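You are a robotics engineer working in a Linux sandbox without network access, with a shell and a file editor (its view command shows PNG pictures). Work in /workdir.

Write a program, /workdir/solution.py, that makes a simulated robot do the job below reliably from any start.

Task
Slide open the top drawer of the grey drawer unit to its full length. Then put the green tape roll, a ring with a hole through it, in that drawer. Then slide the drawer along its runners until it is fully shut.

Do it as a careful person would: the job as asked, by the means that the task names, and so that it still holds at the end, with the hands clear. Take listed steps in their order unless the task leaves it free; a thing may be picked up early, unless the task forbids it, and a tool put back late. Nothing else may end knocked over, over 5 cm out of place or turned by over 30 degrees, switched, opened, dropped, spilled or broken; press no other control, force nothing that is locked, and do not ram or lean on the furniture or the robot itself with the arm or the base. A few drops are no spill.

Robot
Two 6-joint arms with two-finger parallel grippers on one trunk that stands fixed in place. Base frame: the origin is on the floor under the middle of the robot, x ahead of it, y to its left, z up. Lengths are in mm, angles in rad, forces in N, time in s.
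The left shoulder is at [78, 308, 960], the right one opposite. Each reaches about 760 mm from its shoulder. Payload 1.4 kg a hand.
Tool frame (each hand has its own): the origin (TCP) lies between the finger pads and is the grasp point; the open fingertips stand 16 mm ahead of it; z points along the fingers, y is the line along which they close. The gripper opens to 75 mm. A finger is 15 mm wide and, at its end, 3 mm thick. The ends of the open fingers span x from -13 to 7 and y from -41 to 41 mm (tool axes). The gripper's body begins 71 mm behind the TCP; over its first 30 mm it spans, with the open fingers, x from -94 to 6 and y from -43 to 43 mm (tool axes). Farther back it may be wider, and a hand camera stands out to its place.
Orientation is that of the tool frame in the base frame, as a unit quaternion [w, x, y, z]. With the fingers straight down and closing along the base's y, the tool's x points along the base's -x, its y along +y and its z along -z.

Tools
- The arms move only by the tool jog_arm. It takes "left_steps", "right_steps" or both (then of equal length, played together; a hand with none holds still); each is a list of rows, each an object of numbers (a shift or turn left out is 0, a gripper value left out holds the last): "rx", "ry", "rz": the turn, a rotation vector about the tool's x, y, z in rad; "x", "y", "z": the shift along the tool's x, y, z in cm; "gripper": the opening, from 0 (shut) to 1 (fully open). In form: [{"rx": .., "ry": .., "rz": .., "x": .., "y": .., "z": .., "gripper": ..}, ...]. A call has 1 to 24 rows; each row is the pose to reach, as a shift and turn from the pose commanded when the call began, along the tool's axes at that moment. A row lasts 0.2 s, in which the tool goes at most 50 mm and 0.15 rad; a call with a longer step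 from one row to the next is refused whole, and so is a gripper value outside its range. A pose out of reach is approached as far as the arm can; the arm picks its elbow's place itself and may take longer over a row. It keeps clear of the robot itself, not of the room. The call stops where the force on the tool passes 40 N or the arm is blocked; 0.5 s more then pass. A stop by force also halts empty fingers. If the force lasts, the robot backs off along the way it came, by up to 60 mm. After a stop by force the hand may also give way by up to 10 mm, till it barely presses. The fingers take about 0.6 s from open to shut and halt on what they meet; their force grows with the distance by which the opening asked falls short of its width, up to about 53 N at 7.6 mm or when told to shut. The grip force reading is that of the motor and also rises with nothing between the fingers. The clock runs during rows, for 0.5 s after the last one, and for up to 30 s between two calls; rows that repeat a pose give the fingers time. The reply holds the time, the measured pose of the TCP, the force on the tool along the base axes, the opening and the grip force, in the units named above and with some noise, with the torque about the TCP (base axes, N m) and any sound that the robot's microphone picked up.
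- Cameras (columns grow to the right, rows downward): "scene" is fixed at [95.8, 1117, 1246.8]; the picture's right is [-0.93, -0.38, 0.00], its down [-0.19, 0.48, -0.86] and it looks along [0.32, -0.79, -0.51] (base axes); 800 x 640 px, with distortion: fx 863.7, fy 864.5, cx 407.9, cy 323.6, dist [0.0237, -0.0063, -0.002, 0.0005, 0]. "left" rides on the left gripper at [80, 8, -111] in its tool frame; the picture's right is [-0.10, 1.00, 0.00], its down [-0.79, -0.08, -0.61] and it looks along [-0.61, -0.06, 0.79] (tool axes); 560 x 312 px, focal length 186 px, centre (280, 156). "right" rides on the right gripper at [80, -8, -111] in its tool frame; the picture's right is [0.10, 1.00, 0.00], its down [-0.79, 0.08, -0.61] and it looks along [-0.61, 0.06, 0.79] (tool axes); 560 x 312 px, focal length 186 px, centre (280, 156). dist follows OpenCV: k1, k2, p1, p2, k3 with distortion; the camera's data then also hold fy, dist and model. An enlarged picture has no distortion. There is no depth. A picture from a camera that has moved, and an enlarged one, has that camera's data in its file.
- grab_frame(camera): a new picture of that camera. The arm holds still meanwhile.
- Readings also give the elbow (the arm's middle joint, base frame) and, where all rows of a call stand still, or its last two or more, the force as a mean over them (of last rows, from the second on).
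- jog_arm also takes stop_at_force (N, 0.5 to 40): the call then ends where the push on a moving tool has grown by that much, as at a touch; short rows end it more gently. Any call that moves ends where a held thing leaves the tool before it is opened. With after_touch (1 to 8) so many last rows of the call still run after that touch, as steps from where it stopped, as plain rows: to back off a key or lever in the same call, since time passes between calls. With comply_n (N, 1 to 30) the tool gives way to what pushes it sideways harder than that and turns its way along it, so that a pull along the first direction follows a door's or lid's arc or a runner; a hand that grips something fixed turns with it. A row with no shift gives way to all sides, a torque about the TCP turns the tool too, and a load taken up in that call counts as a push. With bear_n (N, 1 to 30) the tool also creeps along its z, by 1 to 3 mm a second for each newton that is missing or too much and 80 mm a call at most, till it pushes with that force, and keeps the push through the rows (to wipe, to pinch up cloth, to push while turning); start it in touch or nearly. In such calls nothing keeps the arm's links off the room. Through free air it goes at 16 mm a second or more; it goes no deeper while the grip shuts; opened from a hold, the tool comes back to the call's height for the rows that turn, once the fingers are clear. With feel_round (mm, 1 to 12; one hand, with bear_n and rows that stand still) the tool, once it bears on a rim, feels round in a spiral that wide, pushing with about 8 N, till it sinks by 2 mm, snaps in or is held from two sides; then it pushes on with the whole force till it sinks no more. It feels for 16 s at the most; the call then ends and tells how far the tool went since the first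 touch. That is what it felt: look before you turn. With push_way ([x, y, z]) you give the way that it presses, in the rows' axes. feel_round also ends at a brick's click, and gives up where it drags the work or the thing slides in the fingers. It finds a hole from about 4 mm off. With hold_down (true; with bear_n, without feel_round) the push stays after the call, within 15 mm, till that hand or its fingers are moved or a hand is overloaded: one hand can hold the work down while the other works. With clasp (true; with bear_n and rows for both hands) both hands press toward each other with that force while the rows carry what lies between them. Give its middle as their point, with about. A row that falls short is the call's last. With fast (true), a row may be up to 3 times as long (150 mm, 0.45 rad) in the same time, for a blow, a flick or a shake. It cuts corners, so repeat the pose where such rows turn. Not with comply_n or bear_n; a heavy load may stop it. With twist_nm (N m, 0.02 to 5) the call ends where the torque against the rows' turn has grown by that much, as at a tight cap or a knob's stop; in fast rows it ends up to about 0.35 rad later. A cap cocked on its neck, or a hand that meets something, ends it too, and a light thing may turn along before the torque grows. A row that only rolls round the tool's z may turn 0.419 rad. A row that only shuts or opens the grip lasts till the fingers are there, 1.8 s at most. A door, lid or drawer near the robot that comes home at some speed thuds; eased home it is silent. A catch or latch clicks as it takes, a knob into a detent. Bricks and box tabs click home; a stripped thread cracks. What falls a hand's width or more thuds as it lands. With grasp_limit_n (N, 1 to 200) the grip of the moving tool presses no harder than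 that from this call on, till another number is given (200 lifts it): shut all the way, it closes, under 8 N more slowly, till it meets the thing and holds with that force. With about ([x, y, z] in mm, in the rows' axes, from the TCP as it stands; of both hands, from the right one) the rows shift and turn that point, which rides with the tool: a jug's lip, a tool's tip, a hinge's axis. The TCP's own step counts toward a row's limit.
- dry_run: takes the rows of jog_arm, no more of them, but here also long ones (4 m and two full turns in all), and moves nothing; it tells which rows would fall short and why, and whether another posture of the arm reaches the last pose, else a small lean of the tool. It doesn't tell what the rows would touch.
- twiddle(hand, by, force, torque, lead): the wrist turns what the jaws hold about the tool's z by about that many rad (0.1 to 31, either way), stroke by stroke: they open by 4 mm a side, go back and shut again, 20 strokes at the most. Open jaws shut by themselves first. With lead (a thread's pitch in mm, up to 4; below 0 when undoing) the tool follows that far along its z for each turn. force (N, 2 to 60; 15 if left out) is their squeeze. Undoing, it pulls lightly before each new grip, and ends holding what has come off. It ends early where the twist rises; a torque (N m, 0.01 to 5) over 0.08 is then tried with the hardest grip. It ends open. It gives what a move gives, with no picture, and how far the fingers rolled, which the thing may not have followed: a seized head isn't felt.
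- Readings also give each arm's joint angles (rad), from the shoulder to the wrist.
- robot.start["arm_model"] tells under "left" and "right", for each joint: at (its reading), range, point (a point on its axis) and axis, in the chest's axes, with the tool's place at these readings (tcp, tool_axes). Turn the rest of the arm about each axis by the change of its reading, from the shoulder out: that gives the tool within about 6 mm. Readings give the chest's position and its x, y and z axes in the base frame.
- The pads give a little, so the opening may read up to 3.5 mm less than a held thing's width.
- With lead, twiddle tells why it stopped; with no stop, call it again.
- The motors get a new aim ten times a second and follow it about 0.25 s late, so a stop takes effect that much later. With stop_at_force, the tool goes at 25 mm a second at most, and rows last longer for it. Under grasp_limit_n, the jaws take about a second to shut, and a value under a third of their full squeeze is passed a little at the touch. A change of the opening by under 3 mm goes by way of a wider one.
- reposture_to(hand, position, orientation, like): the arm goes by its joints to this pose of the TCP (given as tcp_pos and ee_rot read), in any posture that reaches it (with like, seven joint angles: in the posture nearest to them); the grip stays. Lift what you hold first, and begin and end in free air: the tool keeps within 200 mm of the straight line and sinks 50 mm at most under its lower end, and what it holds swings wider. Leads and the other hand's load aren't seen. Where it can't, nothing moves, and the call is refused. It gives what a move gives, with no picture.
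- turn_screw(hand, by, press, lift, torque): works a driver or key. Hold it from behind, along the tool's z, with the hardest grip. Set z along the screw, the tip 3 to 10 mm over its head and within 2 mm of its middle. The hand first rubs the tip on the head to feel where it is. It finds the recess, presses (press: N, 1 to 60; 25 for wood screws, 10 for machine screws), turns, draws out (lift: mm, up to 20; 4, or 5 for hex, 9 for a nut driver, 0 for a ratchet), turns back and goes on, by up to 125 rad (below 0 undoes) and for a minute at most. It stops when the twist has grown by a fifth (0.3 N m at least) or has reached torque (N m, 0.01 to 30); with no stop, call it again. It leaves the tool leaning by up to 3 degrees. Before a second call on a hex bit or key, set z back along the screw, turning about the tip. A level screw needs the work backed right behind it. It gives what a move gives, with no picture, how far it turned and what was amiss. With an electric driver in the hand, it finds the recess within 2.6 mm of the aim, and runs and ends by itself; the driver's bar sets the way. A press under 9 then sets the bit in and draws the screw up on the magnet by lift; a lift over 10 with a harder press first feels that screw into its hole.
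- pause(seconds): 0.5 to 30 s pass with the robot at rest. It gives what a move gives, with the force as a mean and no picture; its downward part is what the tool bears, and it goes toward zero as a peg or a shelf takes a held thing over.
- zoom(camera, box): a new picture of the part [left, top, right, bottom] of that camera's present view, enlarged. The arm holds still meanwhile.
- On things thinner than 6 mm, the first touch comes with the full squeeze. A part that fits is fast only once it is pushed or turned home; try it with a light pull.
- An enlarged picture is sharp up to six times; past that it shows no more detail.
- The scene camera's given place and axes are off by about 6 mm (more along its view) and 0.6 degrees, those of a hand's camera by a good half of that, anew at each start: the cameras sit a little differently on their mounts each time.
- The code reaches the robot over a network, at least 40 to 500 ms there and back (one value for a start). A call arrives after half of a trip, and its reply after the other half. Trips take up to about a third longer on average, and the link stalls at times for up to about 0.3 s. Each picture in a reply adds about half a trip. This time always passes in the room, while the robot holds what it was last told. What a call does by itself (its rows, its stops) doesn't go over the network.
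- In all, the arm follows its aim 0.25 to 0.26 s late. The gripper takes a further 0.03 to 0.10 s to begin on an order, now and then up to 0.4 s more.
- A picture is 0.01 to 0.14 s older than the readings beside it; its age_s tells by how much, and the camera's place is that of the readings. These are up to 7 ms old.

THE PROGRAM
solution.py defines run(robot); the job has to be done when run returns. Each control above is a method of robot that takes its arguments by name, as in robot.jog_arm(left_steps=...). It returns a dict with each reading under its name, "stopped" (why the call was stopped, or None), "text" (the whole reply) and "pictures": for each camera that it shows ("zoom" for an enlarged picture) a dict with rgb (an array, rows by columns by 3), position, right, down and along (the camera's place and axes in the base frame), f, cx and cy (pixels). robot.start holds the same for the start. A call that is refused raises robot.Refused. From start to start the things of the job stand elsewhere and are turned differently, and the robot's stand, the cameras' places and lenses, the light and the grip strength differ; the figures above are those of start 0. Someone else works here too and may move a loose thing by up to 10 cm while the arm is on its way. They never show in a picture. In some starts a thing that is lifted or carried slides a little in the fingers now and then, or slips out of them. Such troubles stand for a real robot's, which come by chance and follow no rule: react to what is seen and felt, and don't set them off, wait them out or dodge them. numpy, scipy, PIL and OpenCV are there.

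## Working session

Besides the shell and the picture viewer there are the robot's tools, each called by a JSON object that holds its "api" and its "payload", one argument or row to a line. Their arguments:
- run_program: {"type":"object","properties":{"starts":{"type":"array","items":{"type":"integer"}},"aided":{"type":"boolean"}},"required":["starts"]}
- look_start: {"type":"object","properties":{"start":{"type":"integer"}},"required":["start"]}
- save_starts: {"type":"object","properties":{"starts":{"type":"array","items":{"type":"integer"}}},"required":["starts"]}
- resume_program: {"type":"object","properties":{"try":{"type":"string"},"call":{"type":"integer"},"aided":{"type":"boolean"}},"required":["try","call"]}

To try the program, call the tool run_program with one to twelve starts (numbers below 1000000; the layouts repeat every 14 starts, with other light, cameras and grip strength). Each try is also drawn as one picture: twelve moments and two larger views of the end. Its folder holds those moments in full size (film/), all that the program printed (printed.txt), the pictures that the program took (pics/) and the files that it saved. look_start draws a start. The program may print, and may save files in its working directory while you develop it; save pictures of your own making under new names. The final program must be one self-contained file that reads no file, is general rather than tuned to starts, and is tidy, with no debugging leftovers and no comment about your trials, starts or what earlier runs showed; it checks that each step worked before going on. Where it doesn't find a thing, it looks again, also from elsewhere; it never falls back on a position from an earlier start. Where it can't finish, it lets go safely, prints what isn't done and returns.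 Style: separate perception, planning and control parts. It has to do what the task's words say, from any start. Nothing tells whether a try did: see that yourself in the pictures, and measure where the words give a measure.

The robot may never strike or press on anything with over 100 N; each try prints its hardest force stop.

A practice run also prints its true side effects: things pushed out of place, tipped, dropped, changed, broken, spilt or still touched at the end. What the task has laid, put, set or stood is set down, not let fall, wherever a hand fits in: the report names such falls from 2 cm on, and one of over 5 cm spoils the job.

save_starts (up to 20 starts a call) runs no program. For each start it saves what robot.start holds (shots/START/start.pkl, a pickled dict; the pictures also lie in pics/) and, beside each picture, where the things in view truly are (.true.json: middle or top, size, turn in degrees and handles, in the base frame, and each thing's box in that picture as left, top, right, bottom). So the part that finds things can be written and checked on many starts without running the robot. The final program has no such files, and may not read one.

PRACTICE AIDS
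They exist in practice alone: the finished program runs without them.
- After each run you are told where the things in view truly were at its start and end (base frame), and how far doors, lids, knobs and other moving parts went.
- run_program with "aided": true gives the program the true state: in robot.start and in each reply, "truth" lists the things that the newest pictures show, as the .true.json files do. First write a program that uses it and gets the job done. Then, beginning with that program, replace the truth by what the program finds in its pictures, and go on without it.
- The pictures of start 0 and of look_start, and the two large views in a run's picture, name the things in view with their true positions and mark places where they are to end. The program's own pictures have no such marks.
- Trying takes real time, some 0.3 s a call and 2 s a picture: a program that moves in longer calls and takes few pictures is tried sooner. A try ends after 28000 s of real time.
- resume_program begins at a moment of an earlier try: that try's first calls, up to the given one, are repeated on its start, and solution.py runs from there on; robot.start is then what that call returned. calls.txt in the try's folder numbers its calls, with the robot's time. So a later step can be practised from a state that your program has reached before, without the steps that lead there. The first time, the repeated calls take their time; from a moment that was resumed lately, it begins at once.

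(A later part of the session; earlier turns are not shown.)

```bash
cd /workdir && cat src/e_job.py
```

```text
# ======================================================================================
# The job
# ======================================================================================

class Job:
    """The steps of the job. Poses here are in the unit frame."""

    def __init__(self, robot):
        self.robot = robot
        self.survey = Survey()
        self.arms = {side: Arm(robot, side) for side in ("left", "right")}
        chest = np.array(robot.start["chest position"])
        self.planners = {side: Planner(side, ArmModel(robot.start["arm_model"][side], chest), self.survey)
                         for side in self.arms}
        self.side, self.parked = None, set()
        self.tray = self.wide_view = self.held = None

    # ---- The working arm ----

    @property
    def arm(self):
        return self.arms[self.side]

    @property
    def planner(self):
        return self.planners[self.side]

    @property
    def tool(self):
        return self.survey.in_unit(self.side, self.arm.tool)

    @property
    def here(self):
        return self.survey.in_unit(self.side, self.arm.here)

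    def move(self, *stops, **options):
        self.arm.move([self.survey.as_read(self.side, stop) for stop in stops], **options)

    def travel(self, goal, width=None):
        """Go to a pose by a way that keeps clear of the unit and of the robot itself."""
        for stops in self.planner.ways(self.here, goal, max(width or 0, self.arm.width)):
            if self.arm.can_pass(self.survey.as_read(self.side, np.array(stops))):
                return self.move(*stops, width=width)
        raise Trouble(f"no clear way for the {self.side} arm")

    def go_home(self):
        self.travel(self.survey.in_unit(self.side, self.arm.home), FULL_OPENING)

    def use(self, side):
        """Work with one arm from now on, with the other folded out of its way."""
        for other in set(self.arms) - {side} - self.parked:
            if other == self.side:
                self.go_home()
            arm = self.arms[other]
            parking = self.planners[other].parking(self.survey.in_unit(other, arm.home))
            arm.move([raised(arm.here, 900.0), self.survey.as_read(other, parking)], 45.0, 30.0)
            self.parked.add(other)
        self.side = side
        if side in self.parked:
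            self.arm.move([raised(self.arm.home, 900.0)], 45.0, 30.0)
            self.parked.remove(side)

    def plan_with_either(self, plan):
        """Make a plan with the working arm or else the other one, and take that arm."""
        for side in sorted(self.arms, key=lambda side: side != self.side):
            result = plan(self.planners[side])
            if result is not None:
                self.use(side)
                return result
        return None

    # ---- Looking ----

    def look(self):
        """Take a picture and fit the unit to it. Tells whether the fit is good."""
        survey = self.survey
        self.wide_view = view = self.arm.view()
        doubts = survey.doubts(self.side, view.tool)
        fit = fit_unit(view, UnitFit(self.tool, survey.opening), *doubts, survey.opening_doubt)
        if fit is None or fit.score < 40 or fit.share < 0.5:
            return False
        survey.add(self.side, view.tool, fit.tool)
        survey.opening = fit.opening
        return True

    def look_from(self, goal, width=None):
        """Go to a pose and look; if the unit is not made out, again from close by."""
        for aside in ((0, 0, 0), (0, 0, 25), (15, 20, 45), (15, -20, 45)):
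            self.travel(shifted(goal, aside), width)
            if self.look():
                return
        raise Trouble("the drawer unit was not made out")

    def find_unit(self):
        for swing, lean in ((0.0, 0.0), (0.0, 0.3), (0.6, 0.2), (-0.6, 0.2), (0.0, -0.25)):
            sightings = []
            for side, arm in self.arms.items():
                if swing or lean:
                    arm.move([pose(leaning(swing, lean), arm.home[:3, 3] + 30 * Z)], within=40.0)
                view = arm.view()
                sightings.append((search_unit(view) or UnitFit(view.tool, 0.0), side, view.tool))
            fit, side, reading = max(sightings, key=lambda entry: entry[0].score * entry[0].share)
            if fit.score > 45 and fit.share > 0.6:
                self.survey.add(side, reading, fit.tool)
                self.survey.errors.clear()
                return
        raise Trouble("the drawer unit was not found")

    def look_into_drawer(self, share):
        """Look down on the open drawer, from a share of the way between its back and its front."""
        goal = self.planner.tray_view(share * (TRAY_FRONT + self.survey.opening))
        if goal is None:
            raise Trouble("no place to look into the drawer from")
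        self.look_from(goal, 0.0)
        return self.wide_view, self.tool @ self.wide_view.mount

    def tape_in(self, view):
        return find_tape(view, self.tool @ view.mount, self.survey.opening)

    def locate_tape(self):
        """Find the roll: from here, by the scene camera, then from over the top and the tray."""
        tape = self.tape_in(self.arm.view())
        if tape is None:
            rows, columns = self.robot.start["pictures"]["scene"]["rgb"].shape[:2]
            view = View(self.robot.zoom(camera="scene", box=[0, 0, columns, rows])["pictures"]["zoom"])
            tape = find_tape(view, inverse(self.survey.unit) @ view.camera, self.survey.opening)
        for target in ((-150, 0, TOP), (100, 0, TRAY_FLOOR), (-250, 0, TOP), (280, 0, TRAY_FLOOR)):
            goal = None if tape else self.planner.view_of(np.array(target), 370.0)
            if goal is not None:
                self.travel(goal, FULL_OPENING)
                self.look()
                tape = self.tape_in(self.wide_view)
        if tape is None:
            raise Trouble("the green tape roll was not found")
        floor = TOP if tape.centre[2] > (TOP + TRAY_RIM) / 2 else TRAY_FLOOR
        return Tape(np.r_[tape.centre[:2], floor + TAPE_HEIGHT / 2], Z)

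    def close_view(self, point):
        """An enlarged picture around a point given in the tool frame."""
        return self.arm.view(self.wide_view.project(self.wide_view.mount, point), 2.0)

    def sight_tape(self, expected):
        """The roll seen from close by. Raises Trouble if it is not about where expected."""
        tape = self.tape_in(self.close_view(apply(inverse(self.tool), expected.centre)))
        if tape is None or np.linalg.norm(tape.centre - expected.centre) > 35:
            raise Trouble("the roll is not where it was seen")
        return tape

    # ---- Sliding the drawer ----

    def take_hold(self, hold, x):
        """Grip the drawer at x along a hold; with x None, wherever the handle is."""
        def goal():
            return hold.at(self.survey.opening if x is None else x)

        if self.side not in self.survey.errors:
            self.look_from(backed(goal(), 130), FULL_OPENING)
        self.look_from(backed(goal(), 55), hold.width)
        self.move(backed(goal(), 28), step=12.0, within=3.0)
        self.move(goal(), step=8.0, within=4.0)
        if not 7 < self.arm.set_fingers(0.0) < 18:
            self.let_go(hold)
            raise Trouble("the grip on the drawer missed")

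    def let_go(self, hold):
        self.arm.set_fingers(hold.width)
        self.move(backed(self.here, 50), step=15.0, within=12.0)

    def slide(self, distance, step, at_once=0.0):
        """Take the held drawer out by a distance, or in. Tells whether it went that far, or stalled."""
        arm, survey, sense = self.arm, self.survey, np.sign(distance)
        way, begun, opening = sense * survey.unit[:3, 0], arm.tool[:3, 3], survey.opening
        survey.opening_doubt, advance = 10.0, max(at_once, 12.0)
        while True:
            try:
                in_reach = arm.push(way * advance, step)
            finally:
                went = (arm.tool[:3, 3] - begun) @ way
                survey.opening = float(np.clip(opening + sense * went, 0, TRAVEL))
            if arm.width < 5:
                raise Trouble("the drawer slipped from the fingers")
            if went > abs(distance) - 4:
                return True
            if not in_reach or arm.lag @ way > 55 or -arm.force @ way > 24:
                return False
            advance = min(abs(distance) - went, 12.0)

    def choose_hold(self, sense):
        """The hold for the next stroke, where along it to grip, and how far it can take the drawer."""
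        opening = self.survey.opening
        handles = [(side, hold) for side, planner in self.planners.items() for hold in planner.handle_holds()]
        if not handles:
            raise Trouble("the handle is out of reach")
        options = []
        for side, hold in handles:
            if hold.low <= opening - 10 and opening <= hold.high:
                room = hold.high - opening if sense > 0 else opening - hold.low
                if room > 40 or (sense < 0 and hold.low == -PAST_SHUT):
                    options.append((room + 60 * (side == self.side) + hold.high / 1000, side, hold, room))
        if options:
            _, side, hold, room = max(options, key=lambda option: option[0])
            self.use(side)
            return hold, None, room
        wall = self.plan_with_either(Planner.wall_hold)
        if wall is None:
            raise Trouble("the drawer's walls are out of reach")
        if sense > 0:
            return wall, wall.low, wall.high - wall.low
        start = min(wall.high, TRAY_FRONT + opening - 30)
        handy = max(handles, key=lambda entry: (-entry[1].low, entry[1].high))[1].high - 25
        return wall, start, min(start - wall.low, opening - handy)

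    def stroke(self, sense):
        """One stroke out (sense 1) or in (-1). Tells whether the drawer came to its stop."""
        hold, start, room = self.choose_hold(sense)
        self.take_hold(hold, start)
        survey, begun = self.survey, self.survey.opening
        left = survey.full_opening() - begun if sense > 0 else begun
        to_stop = left + 10 < room
        try:
            if sense > 0 and begun < 15:
                self.slide(20.0, 2.5, at_once=55.0)
            distance = min(room, left - 25) - abs(survey.opening - begun)
            if distance > 5 and not self.slide(sense * distance, 10.0, distance - sense * self.arm.lag @ survey.unit[:3, 0]):
                return False
            return to_stop and not self.slide(sense * 70.0, 2.5)
        finally:
            self.arm.push(self.arm.usual_lag - self.arm.lag, 6.0)
            self.let_go(hold)

    def slide_to_stop(self, sense):
        if not any(self.stroke(sense) for _ in range(5)):
            raise Trouble("the drawer did not come to its stop")

    def open_drawer(self):
        self.slide_to_stop(1)
        views = [self.look_into_drawer(share) for share in (0.55, 0.25)]
        full = self.survey.full_opening()
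        if self.survey.opening < full - 15:
            raise Trouble(f"the drawer is only {self.survey.opening:.0f} mm open")
        if full < TRAVEL - 10:
            print(f"  the drawer's front is against the robot's column, about {full:.0f} of {TRAVEL:.0f} mm out")
        self.survey.opening, self.survey.opening_doubt = full, 2.0
        self.tray = TrayMap(full)
        for view, camera in views:
            self.tray.add(view, camera)

    def shut_drawer(self):
        self.slide_to_stop(-1)
        self.survey.opening_doubt = 5.0
        self.look_from(self.here)
        if self.survey.opening > 2.5:
            raise Trouble(f"the drawer is still {self.survey.opening:.0f} mm open")

    # ---- Moving the roll ----

    def close_in(self, tape, goal, distances):
        """Approach a pose that was planned for the roll, and follow what the camera shows of the roll."""
        offset = goal[:3, 3] - tape.centre
        for distance in distances:
            tape = self.sight_tape(tape)
            goal = pose(goal[:3, :3], tape.centre + offset)
            if not np.isfinite(self.planner.margins(goal, stretch=Planner.FULL_STRETCH)[0]):
                raise Trouble("the roll lies farther off than it seemed")
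            self.move(backed(goal, distance), step=8.0, within=2.0)
        return tape, goal

    def drag_nearer(self, tape, press):
        """Draw a roll that lies too far for a grasp closer, with the fingertips in its hole."""
        hook = self.plan_with_either(lambda planner: planner.hook(tape.centre))
        spot = self.planner.nearer_spot(tape.centre)
        if hook is None or spot is None:
            raise Trouble("the roll is out of reach")
        self.travel(backed(hook, 60), 0.0)
        self.look()
        try:
            tape, _ = self.close_in(tape, shifted(hook, Z * 6), (22.0, 0.0))
            way = self.survey.unit[:3, :3] @ (spot - tape.centre) * (1, 1, 0)
            self.arm.push(-Z * press, 4.0)
            self.arm.push(way + 10 * normed(way), 5.0)
            self.arm.push(Z * press, 6.0)
        finally:
            self.rise()

    def rise(self):
        above = shifted(self.here, Z * 25)
        self.move(above, backed(above, 45), step=10.0, within=12.0)

    def pick(self, tape):
        """Grasp the roll and lift it a little. Tells whether it was near enough for that."""
        tray = self.tray if tape.centre[2] < TRAY_RIM else None
        grasp = self.plan_with_either(lambda planner: planner.grasp(tape.centre, tray))
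        if grasp is None:
            return False
        self.travel(backed(grasp, 70), FULL_OPENING)
        self.look()
        try:
            tape, grasp = self.close_in(tape, grasp, (28.0, 0.0))
            held = self.sight_tape(tape).seen_from(inverse(self.tool))
            if np.linalg.norm(held.centre - apply(inverse(grasp), tape.centre)) > 9:
                raise Trouble("the roll is not well between the fingers")
            if self.arm.set_fingers(0.0) < 2 * TAPE_RADIUS - 9:
                raise Trouble("the grasp on the roll missed")
        except Trouble:
            self.release()
            raise
        self.held = Tape(held.centre * (1, 0, 1), held.axis)
        self.carry(shifted(self.here, Z * 16), step=5.0)
        return True

    def carry(self, *stops, **options):
        """Move with the roll, and see how it sits in the fingers then."""
        try:
            self.move(*stops, **options)
        finally:
            if self.arm.width < TAPE_RADIUS:
                self.held = None
        if self.held is None:
            raise Trouble("the roll slipped from the fingers")
        self.held = find_held_tape(self.close_view(self.held.centre), self.held) or self.held

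    def release(self):
        self.arm.set_fingers(FULL_OPENING)
        self.held = None
        self.rise()

    def lower_onto(self, floor):
        tape = self.held.seen_from(self.tool)
        self.move(shifted(self.here, Z * (floor - 2 + tape.half_height() - tape.centre[2])), step=5.0)
        self.release()

    def lay_in_drawer(self):
        here = self.here
        rest = self.planner.set_down(here[:3, :3], self.held, self.tray)
        if rest is None:
            raise Trouble("no free place in the drawer is in reach")
        over = raised(shifted(rest, Z * 80), here[2, 3])
        self.carry(raised(here, over[2, 3]), over, shifted(rest, Z * 25), step=18.0)
        self.look()
        self.move(shifted(rest, Z * 15), step=8.0, within=4.0)
        self.lower_onto(TRAY_FLOOR)

    def stow_tape(self):
        for press in (18.0, 24.0, 30.0, 30.0):
            if self.held is not None:
                break
            tape = self.locate_tape()
            if not self.pick(tape):
                if tape.centre[2] < TRAY_RIM:
                    return
                self.drag_nearer(tape, press)
        if self.held is None:
            raise Trouble("the roll stays out of reach")
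        self.lay_in_drawer()
        if self.locate_tape().centre[2] > TRAY_RIM:
            raise Trouble("the roll is not in the drawer")

    # ---- All steps ----

    def clear_hand(self):
        if self.held is not None:
            self.lower_onto(TOP if self.held.seen_from(self.tool).centre[0] < FRONT else TRAY_FLOOR)
        if self.side is not None:
            self.go_home()

    def attempt(self, step, tries):
        for _ in range(tries):
            try:
                step()
                return True
            except (Trouble, self.robot.Refused) as trouble:
                print(f"  {trouble}")
        return False

    def run(self):
        steps = [("find the drawer unit", self.find_unit, 1),
                 ("open the top drawer fully", self.open_drawer, 4),
                 ("put the green tape roll in the drawer", self.stow_tape, 8),
                 ("shut the drawer", self.shut_drawer, 4)]
        while steps and self.attempt(*steps[0][1:]):
            print(f"Done: {steps.pop(0)[0]}")
        self.attempt(self.clear_hand, 2)
        for name, _, _ in steps:
            print(f"Not done: {name}")


def run(robot):
    Job(robot).run()
```

```bash
cd /workdir && cat dev/trace.py dev/dv.py dev/ed.py dev/build.sh dev/t3.py; ls runs | tail -20
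```

```text
# ---- development trace ----
import pickle as _pk, time as _tm
np.set_printoptions(precision=1, suppress=True, linewidth=170)
_LOG=open('trace.txt','w'); _REC=[]; _JOB=[]; _TU=[]
def _log(*a): print(re.sub(r' +',' ',' '.join(map(str,a))).replace('[ ','[').replace('array',''),file=_LOG,flush=True)
def _truth(r):
    t=r.get('truth') or []; t=t['things'] if isinstance(t,dict) else t
    return {x['name']+('' if x['name']!='insulating tape' else str(x['centre'])):x for x in t}
def _lag(side,l,r,U):
    a=_JOB[0].arms[side].aim@pose(turn([l['rx'],l['ry'],l['rz']]),np.array([l['x'],l['y'],l['z']])*10); q=r[side+'_ee_rot']
    return 'lag',U[:3,:3].T@(a[:3,3]-r[side+'_tcp_pos']),np.degrees(turn_vector(Rotation.from_quat([*q[1:],q[0]]).as_matrix().T@a[:3,:3]))
class _Spy:
    def __init__(s,robot): s._r=robot; s.start=robot.start; s.Refused=robot.Refused; s.n=0; s.truth=None
    def __getattr__(s,name):
        def call(**k):
            s.n+=1; r=getattr(s._r,name)(**k)
            if name=='jog_arm':
                s.last=r
                side='left' if 'left_steps' in k else 'right'; rows=k[side+'_steps']; l=rows[-1]
                ex=[x for x in r['text'].split('\n') if not x.startswith(('left_','right_','t:','chest','stop')) and 'joints allow' not in x]
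                U=_JOB[0].survey.unit
                _log(s.n,'t%.0f'%r['t'],side[0],len(rows),_JOB[0].survey.in_unit(side,pose(place=r[side+'_tcp_pos']))[:3,3],*_lag(side,l,r,U),'F',(U[:3,:3].T@r[side+'_contact_force']).round().astype(int),'w',r[side+'_gripper_width'],r['stopped'] or '',ex or '')
            elif name=='dry_run':
                if 'short' in r['text']: _log(s.n,'dry',r['text'][24:130])
            else: s.truth=_truth(r)
            return r
        return call
def _wrap(name,show):
    f=globals()[name]
    def g(*a,**k):
        r=f(*a,**k); show(r,*a,**k); return r
    globals()[name]=g
def _pack(v): return dict(png=cv2.imencode('.png',v.rgb)[1],**{k:x for k,x in vars(v).items() if k not in('rgb','shade','hidden')},hid=cv2.imencode('.png',v.hidden)[1])
def _fit(r,v,guess,*d):
    j=_JOB[0]
    if j.side is None: return
    now=j.robot.truth.get('top drawer unit drawer',{}).get('now')
    _REC.append(dict(n=j.robot.n,q=j.robot.last[j.side+'_joint angles'],side=j.side,now=now,kind='unit',view=_pack(v),guess=vars(guess),doubt=d,fit=r and vars(r)))
    c=r.change_from(guess) if r else np.zeros(7)
    _log(j.robot.n,'  FIT',r and 'score %.0f share %.2f open %.1f'%(r.score,r.share,r.opening),'true',now,'chg',np.degrees(c[:3]),c[3:],'yaw %.1f'%np.degrees(azimuth_of(j.survey.unit[:,0])),'mount',j.arm.mount_error)
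def _tape(r,v,cam,*a):
    j=_JOB[0]; _REC.append(dict(n=j.robot.n,kind='tape',view=_pack(v),cam=cam,args=a,fit=r and vars(r)))
    tr=[(apply(inverse(_TU[0]),x['centre']),x['tilt']) for k,x in j.robot.truth.items() if k.startswith('insul')]
    _log(j.robot.n,'  TAPE',r and (r.centre,r.axis.round(2).tolist()),'true',*tr)
def _held(r,v,guess):
    j=_JOB[0]; _REC.append(dict(n=j.robot.n,kind='held',view=_pack(v),guess=vars(guess),fit=r and vars(r)))
    _log(j.robot.n,'  HELD',r and (r.centre,r.axis.round(2).tolist()),'guess',guess.centre,guess.axis.round(2).tolist())
_wrap('fit_unit',_fit); _wrap('find_tape',_tape); _wrap('find_held_tape',_held)
def _note(cls,name):
    f=getattr(cls,name)
    def g(s,*a,**k):
        if cls is Job: _log('>>',name,*[round(x,2) for x in a if np.isscalar(x)])
        try: r=f(s,*a,**k)
        except Trouble as e: _log('!!',name,e); raise
        if name=='choose_hold': _log('   ',s.side,r[0].low,r[0].high,r[0].origin[:3,3],r[0].origin[:3,2].round(2).tolist(),r[1:])
        if isinstance(r,np.ndarray) and r.ndim==2: _log('   ',name,s.side,r[:3,3],'lean %.0f az %.0f'%(np.degrees(np.arccos(min(1,-r[2,2]))),np.degrees(azimuth_of(-r[:,0]))))
        return r
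    setattr(cls,name,g)
for _n in('stroke','choose_hold','take_hold','slide','look_into_drawer','locate_tape','drag_nearer','pick','lay_in_drawer','lower_onto','clear_hand'): _note(Job,_n)
for _n in('grasp','hook','set_down'): _note(Planner,_n)
def run(robot):
    t=_truth(robot.start).get('top drawer unit drawer')
    if t: a=normed(t['axis']); _TU.append(pose(np.array([a,np.cross(Z,a),Z]).T,np.array(t['handles'][0])*(1,1,0)))
    j=Job(_Spy(robot)); _JOB.append(j)
    try: j.run()
    finally:
        _pk.dump(dict(rec=_REC,tray=j.tray and vars(j.tray),unit=j.survey.unit,true=_TU,model=robot.start['arm_model']),open('rec.pkl','wb')); _log('cpu',_tm.process_time())
import sys,time,glob,json,pickle
src=''.join(open(f).read() for f in sorted(glob.glob('/workdir/src/[a-e]_*.py')))
exec(compile(src,'src','exec'))
from tile import tile
from common import load
np.set_printoptions(precision=1,suppress=True,linewidth=170)
def unitframe(T):
    t=T['top drawer unit drawer']; a=normed(t['axis'])
    o=np.array(t['handles'][0],float)-a*t['now']; o[2]=0
    return pose(np.array([a,np.cross(Z,a),Z]).T,o)
def toolof(d,s):
    q=d[s+'_ee_rot']; return pose(Rotation.from_quat([*q[1:],q[0]]).as_matrix(),d[s+'_tcp_pos'])
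def draw(v,fit,mask=True):
    im=np.clip(255*(v.rgb/255.)**0.7,0,255).astype(np.uint8)
    if mask: cv2.drawContours(im,cv2.findContours(v.hidden,0,1)[0],-1,(0,0,255),1)
    if fit is None: return im
    for p in line_pieces(v,fit.tool@v.mount,fit.opening):
        cv2.circle(im,tuple((p[3:5]*16).round().astype(int)),16,[(255,0,0),(255,255,0),(255,0,255)][int(p[8])],-1,cv2.LINE_AA,4)
    return im
def err(v,fit,U):
    T=U@fit.tool; return np.r_[np.degrees(turn_vector(T[:3,:3]@v.tool[:3,:3].T)),T[:3,3]-v.tool[:3,3]]
def unpack(d):
    v=View.__new__(View); vars(v).update({k:x for k,x in d.items() if k not in('png','hid')})
    v.rgb=cv2.imdecode(d['png'],1); v.hidden=cv2.imdecode(d['hid'],0); v.shade=np.log(v.rgb.astype(np.float32).mean(axis=2)+10); return v
def rec(run):
    R=pickle.load(open(glob.glob(f'/workdir/runs/{run}*')[0]+'/rec.pkl','rb'))
    for r in R['rec']: r['view']=unpack(r['view'])
    return R
def big(v,s=2,g=0.6): return cv2.resize(np.clip(255*(v.rgb/255.)**g,0,255).astype(np.uint8),None,fx=s,fy=s,interpolation=cv2.INTER_CUBIC)
def dots(im,px,col,s=2,r=1.2):
    for p in np.reshape(px,(-1,2)):
        if abs(p).max()<5000: cv2.circle(im,tuple((((p+.5)*s-.5)*16).round().astype(int)),int(16*r),col,-1,cv2.LINE_AA,4)
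    return im
def draw2(v,fit,s=2):
    im=big(v,s)
    for p in line_pieces(v,fit.tool@v.mount,fit.opening): dots(im,p[3:5],[(255,0,0),(255,255,0),(255,0,255)][int(p[8])],s)
    return im
import re
A,B,C,D,E,T=['/workdir/'+f for f in('src/a_head.py','src/b_see.py','src/c_plan.py','src/d_ctl.py','src/e_job.py','dev/trace.py')]
def sub(f,a,b):
    s=open(f).read(); assert s.count(a)==1,(f,s.count(a),a); open(f,'w').write(s.replace(a,b))
def fn(f,name,new,indent=4):
    """replace a def (with decorators kept) by new text"""
    s=open(f).read(); p=' '*indent
    m=list(re.finditer(r'^%sdef %s\(.*?(?=^\n+(?:%s| {0,%d})\S|\Z)'%(p,name,p,indent),s,re.S|re.M)); assert len(m)==1,(name,len(m))
    open(f,'w').write(s[:m[0].start()]+new.lstrip('\n')+s[m[0].end():])
cd /workdir; cat src/[a-e]_*.py > solution.py; [ "$1" = clean ] || cat dev/trace.py >> solution.py; python3 -m py_compile solution.py && rm -rf __pycache__
from dv import *
for i in [int(x) for x in sys.argv[1:]] or range(14):
    d,T=load(i); U=unitframe(T); sv=Survey(); sv.unit=U; sv.opening=sv.full_opening()
    c=apply(inverse(U),T['insulating tape']['centre'])
    print(i,'tape',c,'full',round(sv.opening))
    for s in('left','right'):
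        P=Planner(s,ArmModel(d['arm_model'][s],np.array(d['chest position'])),sv)
        h,w,g,k=P.handle_hold(),P.wall_hold(),P.grasp(c),P.hook(c)
        ln=lambda p:None if p is None else int(round(np.degrees(np.arccos(min(1,-p[2,2])))))
        tv=[P.tray_view(x) for x in (90,200)]
        print('    ',s,'handle',h and (int(h.high),ln(h.origin)),'wall',w and (int(w.low),int(w.high),int(w.origin[1,3]),int(w.origin[0,0])),'grasp',ln(g),'hook',ln(k),(apply(k,(0,0,16))-c,P.nearer_spot(c)) if g is None and k is not None else '','tv',*[None if t is None else (ln(t),t[:3,3].round().tolist()) for t in tv] if h else '', 'park',P.parking(sv.in_unit(s,toolof(d,s)))[:2,3] if not h else '')
002_start7
003_start2
004_start7
005_start2
005_start7
006_start12
006_start2
008_start0
008_start7
009_start0
009_start7
010_start0
010_start2
010_start7
010_start9
```

```bash
cd /workdir && cat runs/010_start0/trace.txt | tail -75; cat runs/010_start0/printed.txt
```

```text
>> look_into_drawer 0.55
41 t88 l 20 [211.1 -49.9 724. ] lag [0.8 -0.6 -1.5] [-0.4 0.4 0.5] F [0 1 0] w 0.0 
42 FIT score 110 share 0.64 open 476.6 true 455.0 chg [3.6 -3.3 0. ] [12.6 -0.5 2.6 25.6] yaw -133.9 mount [-2.2 3.5 2.5]
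>> look_into_drawer 0.25
44 t92 l 5 [103.6 -49.8 724.2] lag [-0.4 -1.2 -2.1] [0. 0.7 0.4] F [2 -6 3] w 0.0 
45 FIT score 146 share 0.75 open 460.6 true 455.0 chg [-0.5 2.1 -0.1] [-7.2 4.3 -9.9 -16. ] yaw -133.5 mount [-2.2 3.5 2.5]
>> locate_tape
46 TAPE None true (([-215.7, -171.8, 609. ]), 0) (([154.1, -8.5, 500. ]), 0)
47 TAPE (([-210.1, -149.7, 590.4]), [-0.01, -0.04, 1.0]) true (([-215.7, -171.8, 609. ]), 0) (([154.1, -8.5, 500. ]), 0)
>> pick
 grasp left [-206.5 -150.9 621.3] lean 15 az 161
49 t100 l 14 [-189.6 -158.1 691.7] lag [0.9 1.2 -3.8] [0.3 0.1 -0.6] F [8 -2 2] w 74.1 
50 FIT score 17 share 0.62 open 455.0 true 455.0 chg [-3.3 1.5 0.7] [-6.9 -11.4 -1.5 0. ] yaw -133.7 mount [-2. 3.4 2. ]
51 TAPE (([-208.1, -152.8, 602. ]), [0.08, -0.08, 0.99]) true (([-215.7, -171.8, 609. ]), 0)
52 t104 l 7 [-196.9 -156.1 640.8] lag [0.1 0.9 -3.8] [0.3 -0.2 -0.2] F [9 -2 4] w 74.1 
53 TAPE (([-210.1, -155.3, 601.3]), [0.06, -0.06, 1.0]) true (([-215.7, -171.8, 609. ]), 0)
54 t107 l 4 [-207.5 -154.6 613.8] lag [1.1 -1. -4.5] [0.3 0.1 -0.1] F [10 -4 5] w 74.1 
55 t108 l 1 [-209.1 -155.9 614.2] lag [3.7 -1.6 -5.6] [0.3 0.6 0.1] F [2 0 2] w 74.1 
56 t109 l 1 [-208. -156.3 612.7] lag [5. -1.8 -5.2] [0.3 0.6 0.1] F [-3 3 1] w 74.1 
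57 TAPE (([-211.7, -156.1, 600.5]), [0.04, -0.08, 1.0]) true (([-215.7, -171.8, 609. ]), 0)
58 t111 l 1 [-207. -155.4 612.2] lag [3.9 -2.7 -4.7] [0.1 0.8 0.2] F [-2 1 1] w 61.2 
59 t113 l 4 [-199.3 -158.6 614.3] lag [-3.7 0.5 9.2] [0. -0.5 0.2] F [-10 4 -6] w 61.2 
60 t114 l 4 [-203.5 -156.6 627.2] lag [-7.2 1.7 10.2] [0. -1.1 0.2] F [-1 0 -2] w 61.2 
61 HELD (([0.1, 0.1, 12.1]), [-0.21, 0.05, -0.98]) guess [-0.2 0. 12.7] [-0.2, 0.06, -0.98]
>> lay_in_drawer
 set_down left [73.9 -84.9 513.3] lean 15 az 161
62 t121 l 22 [73.5 -84.9 541. ] lag [-0.4 0.4 -1.9] [-0.4 -0.3 0. ] F [0 -1 5] w 61.2 
63 HELD (([-0.6, -1. , 12.8]), [-0.19, 0.05, -0.98]) guess [0.1 0.1 12.1] [-0.21, 0.05, -0.98]
64 FIT score 75 share 0.74 open 455.0 true 455.0 chg [-0.9 -0.5 0.5] [-3.7 -1.9 7.6 0. ] yaw -133.7 mount [-2. 3.4 2. ]
65 t124 l 3 [72.7 -84. 527.9] lag [0.8 -0.5 -1.5] [-0. -0.2 0.1] F [-1 0 1] w 61.2 
>> lower_onto 490.0
66 t126 l 4 [73. -84.2 512.8] lag [0.5 -0.4 -2. ] [-0. -0.3 0.1] F [0 -1 2] w 61.2 
67 t127 l 1 [71.5 -82.4 512.6] lag [2. -2.1 -1.8] [-0.4 0.3 0.1] F [-1 -1 1] w 74.8 
68 t130 l 8 [83.6 -88.2 575.9] lag [-1.1 1.9 4.2] [-0.2 -0.5 -0.1] F [-1 0 -3] w 74.8 
>> locate_tape
69 TAPE (([59.4, -78.3, 487.5]), [0.42, -0.18, 0.89]) true (([66.5, -82. , 500. ]), 0) (([154.1, -8.5, 500. ]), 0)
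>> stroke -1
>> choose_hold -1
 left 70.0 265.0 [0. -172. 536.] [-0.0, 0.0, -1.0] (np.float64(265.0), np.float64(140.0))
>> take_hold 265.0
71 t134 l 7 [261.8 -169. 591.4] lag [2.9 -2.5 0.2] [0.2 0.2 -0.4] F [-1 1 2] w 51.9 
72 FIT score 70 share 0.67 open 455.0 true 455.0 chg [-2. -0.5 0.2] [6.8 13.6 14.9 0. ] yaw -134.0 mount [-2.2 3.3 2.1]
73 t137 l 4 [260. -148.5 584.8] lag [7.9 -26. -20.6] [-1.4 1. 0.4] F [-4 5 13] w 51.7 ["left hand out of reach, approached as far as the arm can: row 3 (row 3: the arm would meet the robot's body; short by 6.0 mm and 0.0 rad)", 'the left forearm leant on something, up to 16 N']
74 t138 l 3 [260. -148.6 584.8] lag [14.6 -41.1 -20.3] [-2.4 1.2 0.3] F [-5 5 15] w 51.7 ["left hand out of reach, approached as far as the arm can: row 1 (row 1: the arm would meet the robot's body; short by 11.0 mm and 0.0 rad)", 'the left forearm leant on something, up to 10 N']
!! take_hold the left arm did not reach its goal
!! stroke the left arm did not reach its goal
>> stroke -1
>> choose_hold -1
 left 70.0 250.0 [0. -172. 536.] [-0.0, 0.0, -1.0] (np.float64(250.0), np.float64(155.0))
>> take_hold 250.0
76 t140 l 1 [260. -148.6 584.8] lag [-0.4 -40.9 6.7] [-1.4 1. 0.4] F [-5 5 14] w 51.7 ["left hand out of reach, approached as far as the arm can: row 1 (row 1: the arm would meet the robot's body; short by 26.0 mm and 0.017 rad)", 'the left forearm leant on something, up to 10 N']
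77 t141 l 1 [260. -148.6 584.8] lag [-0.4 -40.9 6.7] [-2.4 1.2 0.3] F [-5 5 15] w 51.7 ["left hand out of reach, approached as far as the arm can: row 1 (row 1: the arm would meet the robot's body; short by 26.0 mm and 0.0 rad)", 'the left forearm leant on something, up to 10 N']
!! take_hold the left arm did not reach its goal
!! stroke the left arm did not reach its goal
>> stroke -1
>> choose_hold -1
 left 70.0 250.0 [0. -172. 536.] [-0.0, 0.0, -1.0] (np.float64(250.0), np.float64(155.0))
>> take_hold 250.0
79 t143 l 1 [260. -148.6 584.8] lag [-0.4 -40.9 6.7] [-1.4 1. 0.4] F [-4 6 14] w 51.7 ["left hand out of reach, approached as far as the arm can: row 1 (row 1: the arm would meet the robot's body; short by 26.0 mm and 0.017 rad)", 'the left forearm leant on something, up to 10 N']
80 t144 l 1 [260. -148.6 584.8] lag [-0.4 -40.9 6.7] [-2.4 1.2 0.3] F [-5 6 15] w 51.7 ["left hand out of reach, approached as far as the arm can: row 1 (row 1: the arm would meet the robot's body; short by 26.0 mm and 0.0 rad)", 'the left forearm leant on something, up to 10 N']
!! take_hold the left arm did not reach its goal
!! stroke the left arm did not reach its goal
>> stroke -1
>> choose_hold -1
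 left 70.0 250.0 [0. -172. 536.] [-0.0, 0.0, -1.0] (np.float64(250.0), np.float64(155.0))
>> take_hold 250.0
82 t146 l 1 [260. -148.6 584.8] lag [-0.4 -40.9 6.7] [-1.4 1. 0.4] F [-5 7 14] w 51.7 ["left hand out of reach, approached as far as the arm can: row 1 (row 1: the arm would meet the robot's body; short by 26.0 mm and 0.017 rad)", 'the left forearm leant on something, up to 10 N']
83 t147 l 1 [260. -148.6 584.8] lag [-0.4 -40.9 6.7] [-2.4 1.2 0.3] F [-5 6 16] w 51.7 ["left hand out of reach, approached as far as the arm can: row 1 (row 1: the arm would meet the robot's body; short by 26.0 mm and 0.0 rad)", 'the left forearm leant on something, up to 10 N']
!! take_hold the left arm did not reach its goal
!! stroke the left arm did not reach its goal
>> clear_hand
85 t152 l 17 [-12.9 -215.8 817.3] lag [-1.9 2.1 10.7] [-0.8 -0.5 -0. ] F [0 0 -3] w 75.0 ['the left forearm leant on something, up to 11 N']
86 t153 l 1 [-25.6 -201.1 833.3] lag [1.4 2.8 4.9] [-0.5 0.5 -0.2] F [4 -3 1] w 75.0 
87 t154 l 1 [-25. -199.8 830.9] lag [3.8 2.2 2.1] [-0.2 0.8 -0.2] F [-3 2 1] w 75.0 
cpu 27.405718789
Done: find the drawer unit
Done: open the top drawer fully
Done: put the green tape roll in the drawer
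  the left arm did not reach its goal
  the left arm did not reach its goal
  the left arm did not reach its goal
  the left arm did not reach its goal
Not done: shut the drawer
```

```bash
cd /workdir && cat runs/010_start7/trace.txt; ls runs/010_start7
```

```text
>> stroke 1
>> choose_hold 1
3 t15 l 7 [256.6 -282.3 1000.7] lag [1.5 -2.2 -0.7] [0.2 0.4 0.1] F [-3 2 3] w 75.1 
 right -15.0 190.0 [0. 0. 516.] [-0.42, 0.0, -0.91] (None, np.float64(190.0))
>> take_hold
5 t19 r 17 [55.7 -0. 637.1] lag [-0.8 0. -3.3] [0.2 0.1 -0.3] F [6 4 5] w 75.0 
6 FIT score 95 share 0.73 open 0.0 true 0.0 chg [-1.3 0.8 0.6] [11.9 7. -0.2 0. ] yaw -178.0 mount [1.7 2. 0.5]
8 t22 r 3 [23.5 -3.4 569.7] lag [-0.5 3.4 -4.9] [-0.4 0.4 -0.5] F [7 5 6] w 37.9 
9 FIT score 92 share 0.63 open -0.0 true 0.0 chg [0.3 -0.1 0.4] [0.8 -3.6 0.3 -0. ] yaw -179.4 mount [1.7 2. 0.5]
10 t24 r 3 [10.5 1.4 541.7] lag [0.8 2. -5.1] [-0.6 0.1 0. ] F [7 4 5] w 37.9 
11 t25 r 4 [-0.3 -0.3 516. ] lag [1.2 2.3 -5.1] [-0.5 -0.1 -0.1] F [7 5 6] w 37.9 
12 t26 r 1 [-0.1 -1.1 514.4] lag [1. 3.1 -3.5] [-0. -0.1 0.7] F [-1 0 1] w 11.2 
>> slide 20.0 2.5
13 t32 r 22 [38.8 -5. 514. ] lag [17. 7. -3.1] [-3.2 2.1 0.8] F [-9 -4 -3] w 11.1 
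>> slide 151.02 10.0 134.02
14 t35 r 14 [173.1 -6.7 514.1] lag [16.7 8.7 -3.2] [-2.8 1.7 0.8] F [-5 0 0] w 11.2 
15 t36 r 2 [184.6 -7.1 514.2] lag [17.2 9.1 -3.3] [-2.9 1.6 0.8] F [-7 0 0] w 11.1 
16 t37 r 1 [190.5 -6.8 514.4] lag [16.6 8.8 -3.5] [-2.9 1.5 0.9] F [-5 0 0] w 11.2 
17 t38 r 3 [188.6 -5. 514.1] lag [2.3 -0.2 -3.4] [-1.2 -0.2 0.8] F [2 4 4] w 11.2 
18 t40 r 1 [188.6 -5.3 514.5] lag [2.3 0.1 -3.8] [-1.3 -0.2 0.8] F [0 1 1] w 38.2 
19 t41 r 4 [212.8 -2.3 551.4] lag [-0.8 -3. 4.7] [0.5 0.1 0.4] F [-1 -2 -4] w 38.2 
>> stroke 1
>> choose_hold 1
 right 70.0 335.0 [0. 172. 536.] [-0.0, 0.0, -1.0] (np.float64(70.0), np.float64(265.0))
>> take_hold 70.0
21 t47 r 21 [66.6 172.2 594.8] lag [3.4 -0. -4.9] [-0.1 0.4 0.4] F [7 1 5] w 52.2 
22 FIT score 104 share 0.77 open 184.3 true 186.5 chg [0.8 0.8 -1.1] [-6.9 -2.4 1.1 -6.3] yaw -179.7 mount [1.7 2. 0.5]
23 t50 r 3 [71.8 172.3 563.2] lag [1.6 -0.3 -4.1] [-0.5 0.1 -0.2] F [5 -1 3] w 52.2 
24 t51 r 4 [70.9 172.7 535.4] lag [0.7 -1.1 -3.4] [-0.5 0.1 -0.2] F [5 -1 3] w 52.2 
25 t52 r 1 [69.5 172.6 534.9] lag [2.1 -0.9 -2.9] [-0.5 0.2 0.1] F [1 0 2] w 12.0 
>> slide 223.57 10.0 221.51
26 t58 r 23 [266.9 170.4 534.2] lag [26.2 1.3 -2.2] [-0.1 4.2 0.5] F [-6 0 4] w 12.0 
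27 t59 r 2 [280. 170.3 534.3] lag [25.1 1.4 -2.3] [-0.3 4.4 0.5] F [-6 2 6] w 12.0 
28 t60 r 2 [291.2 170.2 534.4] lag [25.9 1.4 -2.4] [-0.3 4.4 0.5] F [-7 3 5] w 12.0 
>> slide 70.0 2.5
29 t62 r 5 [303.1 170. 534.5] lag [26. 1.7 -2.5] [-0.4 4.4 0.5] F [-6 4 6] w 12.0 
30 t63 r 5 [316. 170. 534.6] lag [25.1 1.6 -2.6] [-0.4 4.3 0.6] F [-5 4 10] w 12.0 
31 t65 r 5 [323.7 169.5 534.6] lag [29.4 2.1 -2.6] [-0.4 5.1 0.5] F [-7 6 10] w 12.0 
32 t67 r 5 [325.1 169.2 534.1] lag [40. 2.4 -2.1] [-0.8 7.4 0.6] F [-10 8 13] w 12.1 
33 t68 r 5 [325.6 168.9 533.9] lag [51.5 2.7 -1.9] [-1.1 8.4 0.6] F [-10 9 13] w 12.1 ["right hand out of reach, approached as far as the arm can: row 3 (row 3: the arm would meet the robot's body; short by 3.0 mm and 0.0 rad)"]
34 t70 r 8 [321.6 170.6 534.1] lag [5. -2. -3.2] [-0.4 1.7 0.3] F [3 1 12] w 12.1 
35 t71 r 1 [322.6 168.7 532.6] lag [4. -0.1 -1.7] [-0.2 0.6 -0. ] F [0 1 1] w 51.8 
36 t73 r 4 [326. 171. 578.5] lag [0.6 -2.4 2.4] [-0.4 -0. -0. ] F [1 1 -4] w 51.8 
>> look_into_drawer 0.55
38 t78 r 22 [205.6 48.1 721.3] lag [0.1 2.3 0. ] [0.3 0.4 -0.5] F [0 -1 0] w 0.0 
39 FIT score 142 share 0.71 open 438.4 true 433.0 chg [-0.3 -0.1 -0.4] [6.3 1. -0.2 -2. ] yaw -179.8 mount [1.7 2. 0.5]
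>> look_into_drawer 0.25
41 t82 r 4 [93.2 49.9 725.1] lag [0. 1.5 -3.4] [-0.2 0.7 -0.4] F [9 7 4] w 0.0 
42 FIT score 153 share 0.78 open 438.2 true 433.0 chg [-0.3 0.2 0.3] [1.3 -1.5 -0.8 -0.2] yaw -179.8 mount [1.7 2. 0.5]
>> locate_tape
43 TAPE (([-185. , 25.8, 607.9]), [0.04, 0.02, 1.0]) true (([-183., 26., 609.]), 0) (([18., -60., 500.]), 0)
>> pick
>> drag_nearer 18.0
 hook right [-172.3 27. 629. ] lean 52 az 105
45 t90 r 24 [-74.3 42.7 672.7] lag [-2.6 1.9 4.1] [-0. -0.5 0.2] F [-8 -1 -5] w 0.0 
46 t92 r 7 [-127.4 43.4 667.9] lag [0.5 -0.3 -4. ] [-0. -0.2 0.5] F [6 2 4] w 0.0 
47 FIT score 75 share 0.82 open 434.0 true 433.0 chg [-0.4 -2.4 1. ] [-2. 3.4 5.4 0. ] yaw -179.8 mount [1.7 2. 0.5]
48 TAPE (([-185.4, 25.3, 608.9]), [0.05, -0.01, 1.0]) true (([-183., 26., 609.]), 0)
49 t96 r 5 [-157.7 32. 650.2] lag [2. -0.1 -6.4] [0.5 -0.2 0.2] F [3 2 2] w 0.0 
50 t96 r 1 [-156.5 32.2 647.2] lag [2.4 -0. -5.8] [0.2 -0.2 0.2] F [6 1 4] w 0.0 
51 TAPE (([-187.1, 25.8, 608.6]), [0.05, -0.01, 1.0]) true (([-183., 26., 609.]), 0)
52 t98 r 3 [-174.6 26.7 634.8] lag [2.6 0.3 -6.5] [0.4 -0.2 0.2] F [13 4 9] w 0.0 
53 t100 r 5 [-180.8 25. 626.8] lag [8.8 2.1 -16.5] [1.9 -0.3 0.4] F [6 2 6] w 0.0 
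54 t104 r 19 [-97.9 47.5 626.1] lag [13.6 4.4 -15.8] [3.9 -0.3 0.3] F [-4 0 -2] w 0.0 
55 t106 r 3 [-85.1 50.4 627.2] lag [0.8 1.6 1.1] [0.8 -0.2 0.1] F [-3 0 -5] w 0.0 
56 t108 r 7 [-45.8 61.9 665.7] lag [-4. 0.4 9.6] [-1.3 -0. -0.1] F [-4 -2 -5] w 0.0 
57 t109 r 2 [-53.7 60.9 683.2] lag [-1.7 1.6 6. ] [-0.2 -0. -0.2] F [-2 -1 -4] w 0.0 
>> locate_tape
58 TAPE (([-95.1, 51.6, 608.3]), [0.06, -0.02, 1.0]) true (([-92., 49., 609.]), 0)
>> pick
 grasp right [-89.6 53.5 621.4] lean 30 az -160
60 t115 r 18 [-60.4 65.9 693.2] lag [2.1 0.9 -5.3] [0.1 0.7 -0.3] F [-1 0 0] w 75.3 
61 t116 r 1 [-59. 65. 685.] lag [4.4 1.1 -8.3] [0.2 1.1 -0.2] F [2 1 2] w 75.3 
62 FIT score 81 share 0.72 open 434.0 true 433.0 chg [-0.7 0.9 -0.8] [1. 2.4 -4.6 0. ] yaw -179.6 mount [1.2 1.8 0.7]
63 TAPE (([-92.2, 50.9, 606.7]), [0.03, 0.02, 1.0]) true (([-92., 49., 609.]), 0)
64 t119 r 6 [-70.2 58. 639.7] lag [1.1 0.6 -5.2] [0.1 0.5 -0.2] F [8 3 4] w 75.3 
65 t120 r 1 [-75.2 56.9 643.2] lag [2.7 1.1 -5.5] [0. 0.7 -0.2] F [-1 0 0] w 75.3 
66 TAPE (([-92.2, 51.4, 608.1]), [0.02, 0.02, 1.0]) true (([-92., 49., 609.]), 0)
67 t122 r 4 [-86.2 52.7 619.9] lag [2.1 1.8 -5.5] [0. 0.6 -0.2] F [7 2 3] w 75.3 
68 TAPE (([-92.7, 52.1, 607.7]), [0.01, 0.02, 1.0]) true (([-92., 49., 609.]), 0)
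69 t124 r 1 [-87. 53. 619.9] lag [2.9 1.5 -5.5] [0.1 0.5 -0.1] F [6 3 2] w 60.3 
70 t125 r 4 [-82. 54.9 621. ] lag [-2.1 -0.4 9.4] [0.1 -0.2 -0.1] F [-5 -2 -3] w 60.3 
71 t127 r 4 [-78.6 56.1 627.5] lag [-10.5 -3.5 17.8] [0.1 -1.9 -0.1] F [0 0 -2] w 60.3 
72 HELD (([1.3, 0.9, 12.8]), [-0.49, -0.02, -0.87]) guess [0.7 -0. 13.7] [-0.49, -0.01, -0.87]
>> lay_in_drawer
 set_down right [99.7 62.6 511.8] lean 30 az -160
73 t132 r 18 [99. 62.4 540.9] lag [-1. -0.1 -1.8] [0.2 -0.6 0. ] F [3 2 6] w 60.3 
74 HELD (([-0.8, 1.5, 16.1]), [-0.48, -0.02, -0.88]) guess [1.3 0.9 12.8] [-0.49, -0.02, -0.87]
75 FIT score 83 share 0.73 open 434.0 true 433.0 chg [1. 0.6 0.8] [4.9 0.2 1.5 0. ] yaw -179.5 mount [1.2 1.8 0.7]
76 t135 r 3 [99.2 62. 526.9] lag [-0.5 0.5 -1.9] [-0.4 -0.1 0.6] F [2 1 4] w 60.3 
>> lower_onto 490.0
77 t136 r 4 [99.3 63. 511.1] lag [-0.6 -0.5 -1.2] [-0.5 -0.4 0.5] F [2 1 3] w 60.3 
78 t137 r 1 [98.3 62.3 511.5] lag [0.4 0.2 -1.6] [-0.3 -0.1 0.4] F [1 0 2] w 74.7 
79 t140 r 8 [122.1 73.1 570. ] lag [-3.7 -3.4 5.2] [-0.4 -1. 0.4] F [-3 -2 -7] w 74.7 
>> locate_tape
80 TAPE (([85.6, 55.2, 491.2]), [0.09, 0.03, 1.0]) true (([89., 59., 500.]), 0) (([18., -60., 500.]), 0)
>> stroke -1
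>> choose_hold -1
 right 70.0 335.0 [0. 172. 536.] [-0.0, 0.0, -1.0] (np.float64(335.0), np.float64(265.0))
>> take_hold 335.0
82 t143 r 8 [330. 170. 593.2] lag [3.1 0.9 -0.8] [-0.3 0.3 0.7] F [-1 -1 1] w 51.7 
83 FIT score 112 share 0.73 open 434.2 true 433.0 chg [2.5 1.4 -1. ] [-11.4 -4.3 10.7 0.2] yaw -179.5 mount [1.1 1.7 0.8]
84 t146 r 4 [337.4 173.6 564.6] lag [0.8 -0.7 -1.4] [-0.2 -0.1 -0.4] F [0 -1 4] w 51.7 
85 t148 r 4 [334.7 171.6 535.9] lag [1. -0.3 -1.3] [-0.2 -0.1 -0.3] F [-1 -1 5] w 51.7 
86 t149 r 1 [334.3 170.9 536. ] lag [1.4 0.4 -1.4] [-0. -0.1 0.1] F [0 -1 4] w 12.2 
>> slide -265.0 10.0 266.43
87 t154 r 24 [129.7 173.6 536. ] lag [-30.7 -2.3 -1.4] [-1.3 -5.6 0.2] F [8 -1 4] w 12.0 
88 t156 r 3 [98.1 173.8 536. ] lag [-28.7 -2.5 -1.4] [-1.5 -5.8 0.2] F [11 0 5] w 11.9 
89 t157 r 2 [86.6 174. 536.2] lag [-29.2 -2.7 -1.6] [-1.5 -5.8 0.2] F [8 0 6] w 11.9 
90 t158 r 2 [75. 173.9 536.1] lag [-29.6 -2.7 -1.5] [-1.5 -5.8 0.1] F [10 1 6] w 11.9 
91 t159 r 1 [68.3 174.2 536.3] lag [-28.5 -2.9 -1.7] [-1.5 -5.9 0.1] F [10 0 6] w 11.9 
92 t160 r 5 [69.9 173.8 535.9] lag [-1.3 -0.1 0.1] [-1.4 -0.5 0.2] F [-8 -3 1] w 12.0 
93 t162 r 1 [70.9 173.4 536.1] lag [-2.3 0.3 -0.1] [-1.7 -0.7 0.2] F [0 0 0] w 52.0 
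94 t164 r 4 [71.1 174.1 579.9] lag [-2.5 -0.4 6.1] [-0.4 -0.3 0.2] F [-5 -2 -6] w 52.0 
>> stroke -1
>> choose_hold -1
 right -10.0 185.0 [0. 0. 516.] [-0.5, 0.0, -0.87] (None, np.float64(178.09689663400536))
>> take_hold
96 t169 r 20 [192.5 -2.9 568.3] lag [2.5 2.5 -3.1] [-0. 0.2 -0.3] F [2 2 4] w 37.9 
97 t170 r 1 [195.7 -0. 562.5] lag [2.5 2.5 -2. ] [0.1 0.2 -0.3] F [-1 -1 2] w 37.9 
98 FIT score 107 share 0.79 open 176.8 true 174.0 chg [-2.7 -1.3 0.7] [5.4 5.4 -14.5 8.7] yaw -179.5 mount [1.1 1.7 0.8]
99 t173 r 2 [191.6 0.1 540.6] lag [1.6 2.4 -2.4] [-0.2 0.5 -0.4] F [2 2 5] w 37.9 
100 t174 r 4 [177.2 -0.7 517.4] lag [1.1 3.1 -3.8] [-0.7 0.2 -0.3] F [1 1 7] w 37.9 
101 t175 r 1 [176.6 -0.2 517.1] lag [1.7 2.6 -3.5] [-0.4 0.3 -0.1] F [1 0 2] w 12.0 
>> slide -151.77 10.0 153.49
102 t179 r 16 [28.9 2.8 516.5] lag [-4. -0.4 -2.9] [0.6 -1.1 0.2] F [9 5 9] w 12.0 
103 t180 r 1 [28.6 2.5 517.3] lag [1. 2. -2.2] [-0.4 -0.7 0. ] F [-3 -5 0] w 12.0 
104 t181 r 1 [30.4 3.5 514.8] lag [-0.7 1. 0.3] [-0.2 -0.4 0.2] F [-1 -2 0] w 37.7 
105 t183 r 4 [58. 8.5 550.4] lag [-3.3 -4. 8. ] [1. -0.4 0.6] F [-5 -2 -6] w 37.7 
>> stroke -1
>> choose_hold -1
 right -25.0 150.0 [0. 0. 516.] [-0.64, 0.0, -0.77] (None, np.float64(53.985420151655035))
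>> take_hold
107 t185 r 2 [62.7 -1.8 560.3] lag [-1.7 -2.2 5.8] [0.9 -0. 0.1] F [-3 -1 -3] w 37.7 
108 FIT score 121 share 0.73 open 29.1 true 28.1 chg [-0.3 0.1 0.8] [-0. 1.4 -1.3 0.1] yaw -179.6 mount [1.1 1.7 0.8]
109 t187 r 3 [45.3 -5.1 546. ] lag [0.1 2.9 -2.7] [-0.2 0.7 -0.3] F [4 3 5] w 37.7 
110 t188 r 1 [48.5 0.2 537.3] lag [-1.4 2.7 -2.6] [0.2 0.2 0. ] F [2 1 4] w 37.7 
111 t189 r 4 [26.2 -0.9 517.7] lag [1.5 3.6 -4.2] [-0.7 0. -0.4] F [4 4 6] w 37.7 
112 t190 r 1 [28.5 -0.9 514.7] lag [-0.8 3.6 -1.2] [-0. 0.2 0.3] F [3 2 3] w 11.8 
>> slide -70.0 2.5
113 t192 r 5 [21.7 -0.3 514.8] lag [-6. 3. -1.3] [0.7 -0.4 0.4] F [6 3 8] w 11.8 
114 t194 r 5 [5.1 -0.2 515. ] lag [-1.4 2.9 -1.5] [0.4 0.2 0.4] F [3 1 2] w 11.8 
115 t196 r 5 [-0.1 0.1 514.9] lag [-8.2 2.6 -1.4] [1.5 -0.9 0.5] F [11 5 10] w 11.8 ['heard: click']
116 t197 r 5 [-0.6 0.8 515. ] lag [-19.7 1.9 -1.5] [3.1 -2.8 0.7] F [16 4 14] w 11.8 
117 t199 r 5 [-1.3 1.1 514.3] lag [-31.1 1.6 -0.8] [4.9 -4.4 1.1] F [20 4 19] w 11.8 
118 t200 r 5 [-2.3 1.7 514.1] lag [-42.1 1. -0.6] [7.2 -6.3 1.3] F [20 -1 19] w 11.4 
119 t202 r 5 [-5.8 -0.7 521.3] lag [-50.5 3.5 -7.8] [7.6 -6.8 1. ] F [16 -7 17] w 11.4 ['right hand out of reach, approached as far as the arm can: row 4 (row 4: joint 2 at its end (1 is at the shoulder); short by 4.0 mm and 0.0 rad)']
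120 t204 r 8 [-1.2 -0.3 514.9] lag [-4.8 0.8 5.9] [-0. 0.1 0.5] F [-6 -6 -10] w 11.4 
121 t206 r 1 [-0.3 -0.9 514.4] lag [-5.7 1.5 6.4] [-0. 0.1 0.5] F [-1 -1 -1] w 38.5 
122 t207 r 4 [30.7 5.9 552.5] lag [-4.5 -5.3 6.6] [1. -0.3 0.7] F [-4 -3 -4] w 38.5 
124 t208 r 1 [30.9 6. 552.4] lag [-4.7 -5.4 6.7] [1. -0.3 0.7] F [-3 -2 -3] w 38.5 
125 FIT score 114 share 0.77 open 0.9 true 0.2 chg [0. -0. 0.1] [0.2 0.3 0. 0.9] yaw -179.6 mount [1.1 1.7 0.8]
>> clear_hand
127 t214 r 18 [136.1 237.3 794.6] lag [-2.8 -1.4 3.9] [-0.2 -0.7 0.5] F [-4 -1 -2] w 75.1 
cpu 31.653279237
calls.txt
film
film.png
pics
printed.txt
rec.pkl
solution.py
trace.txt
```

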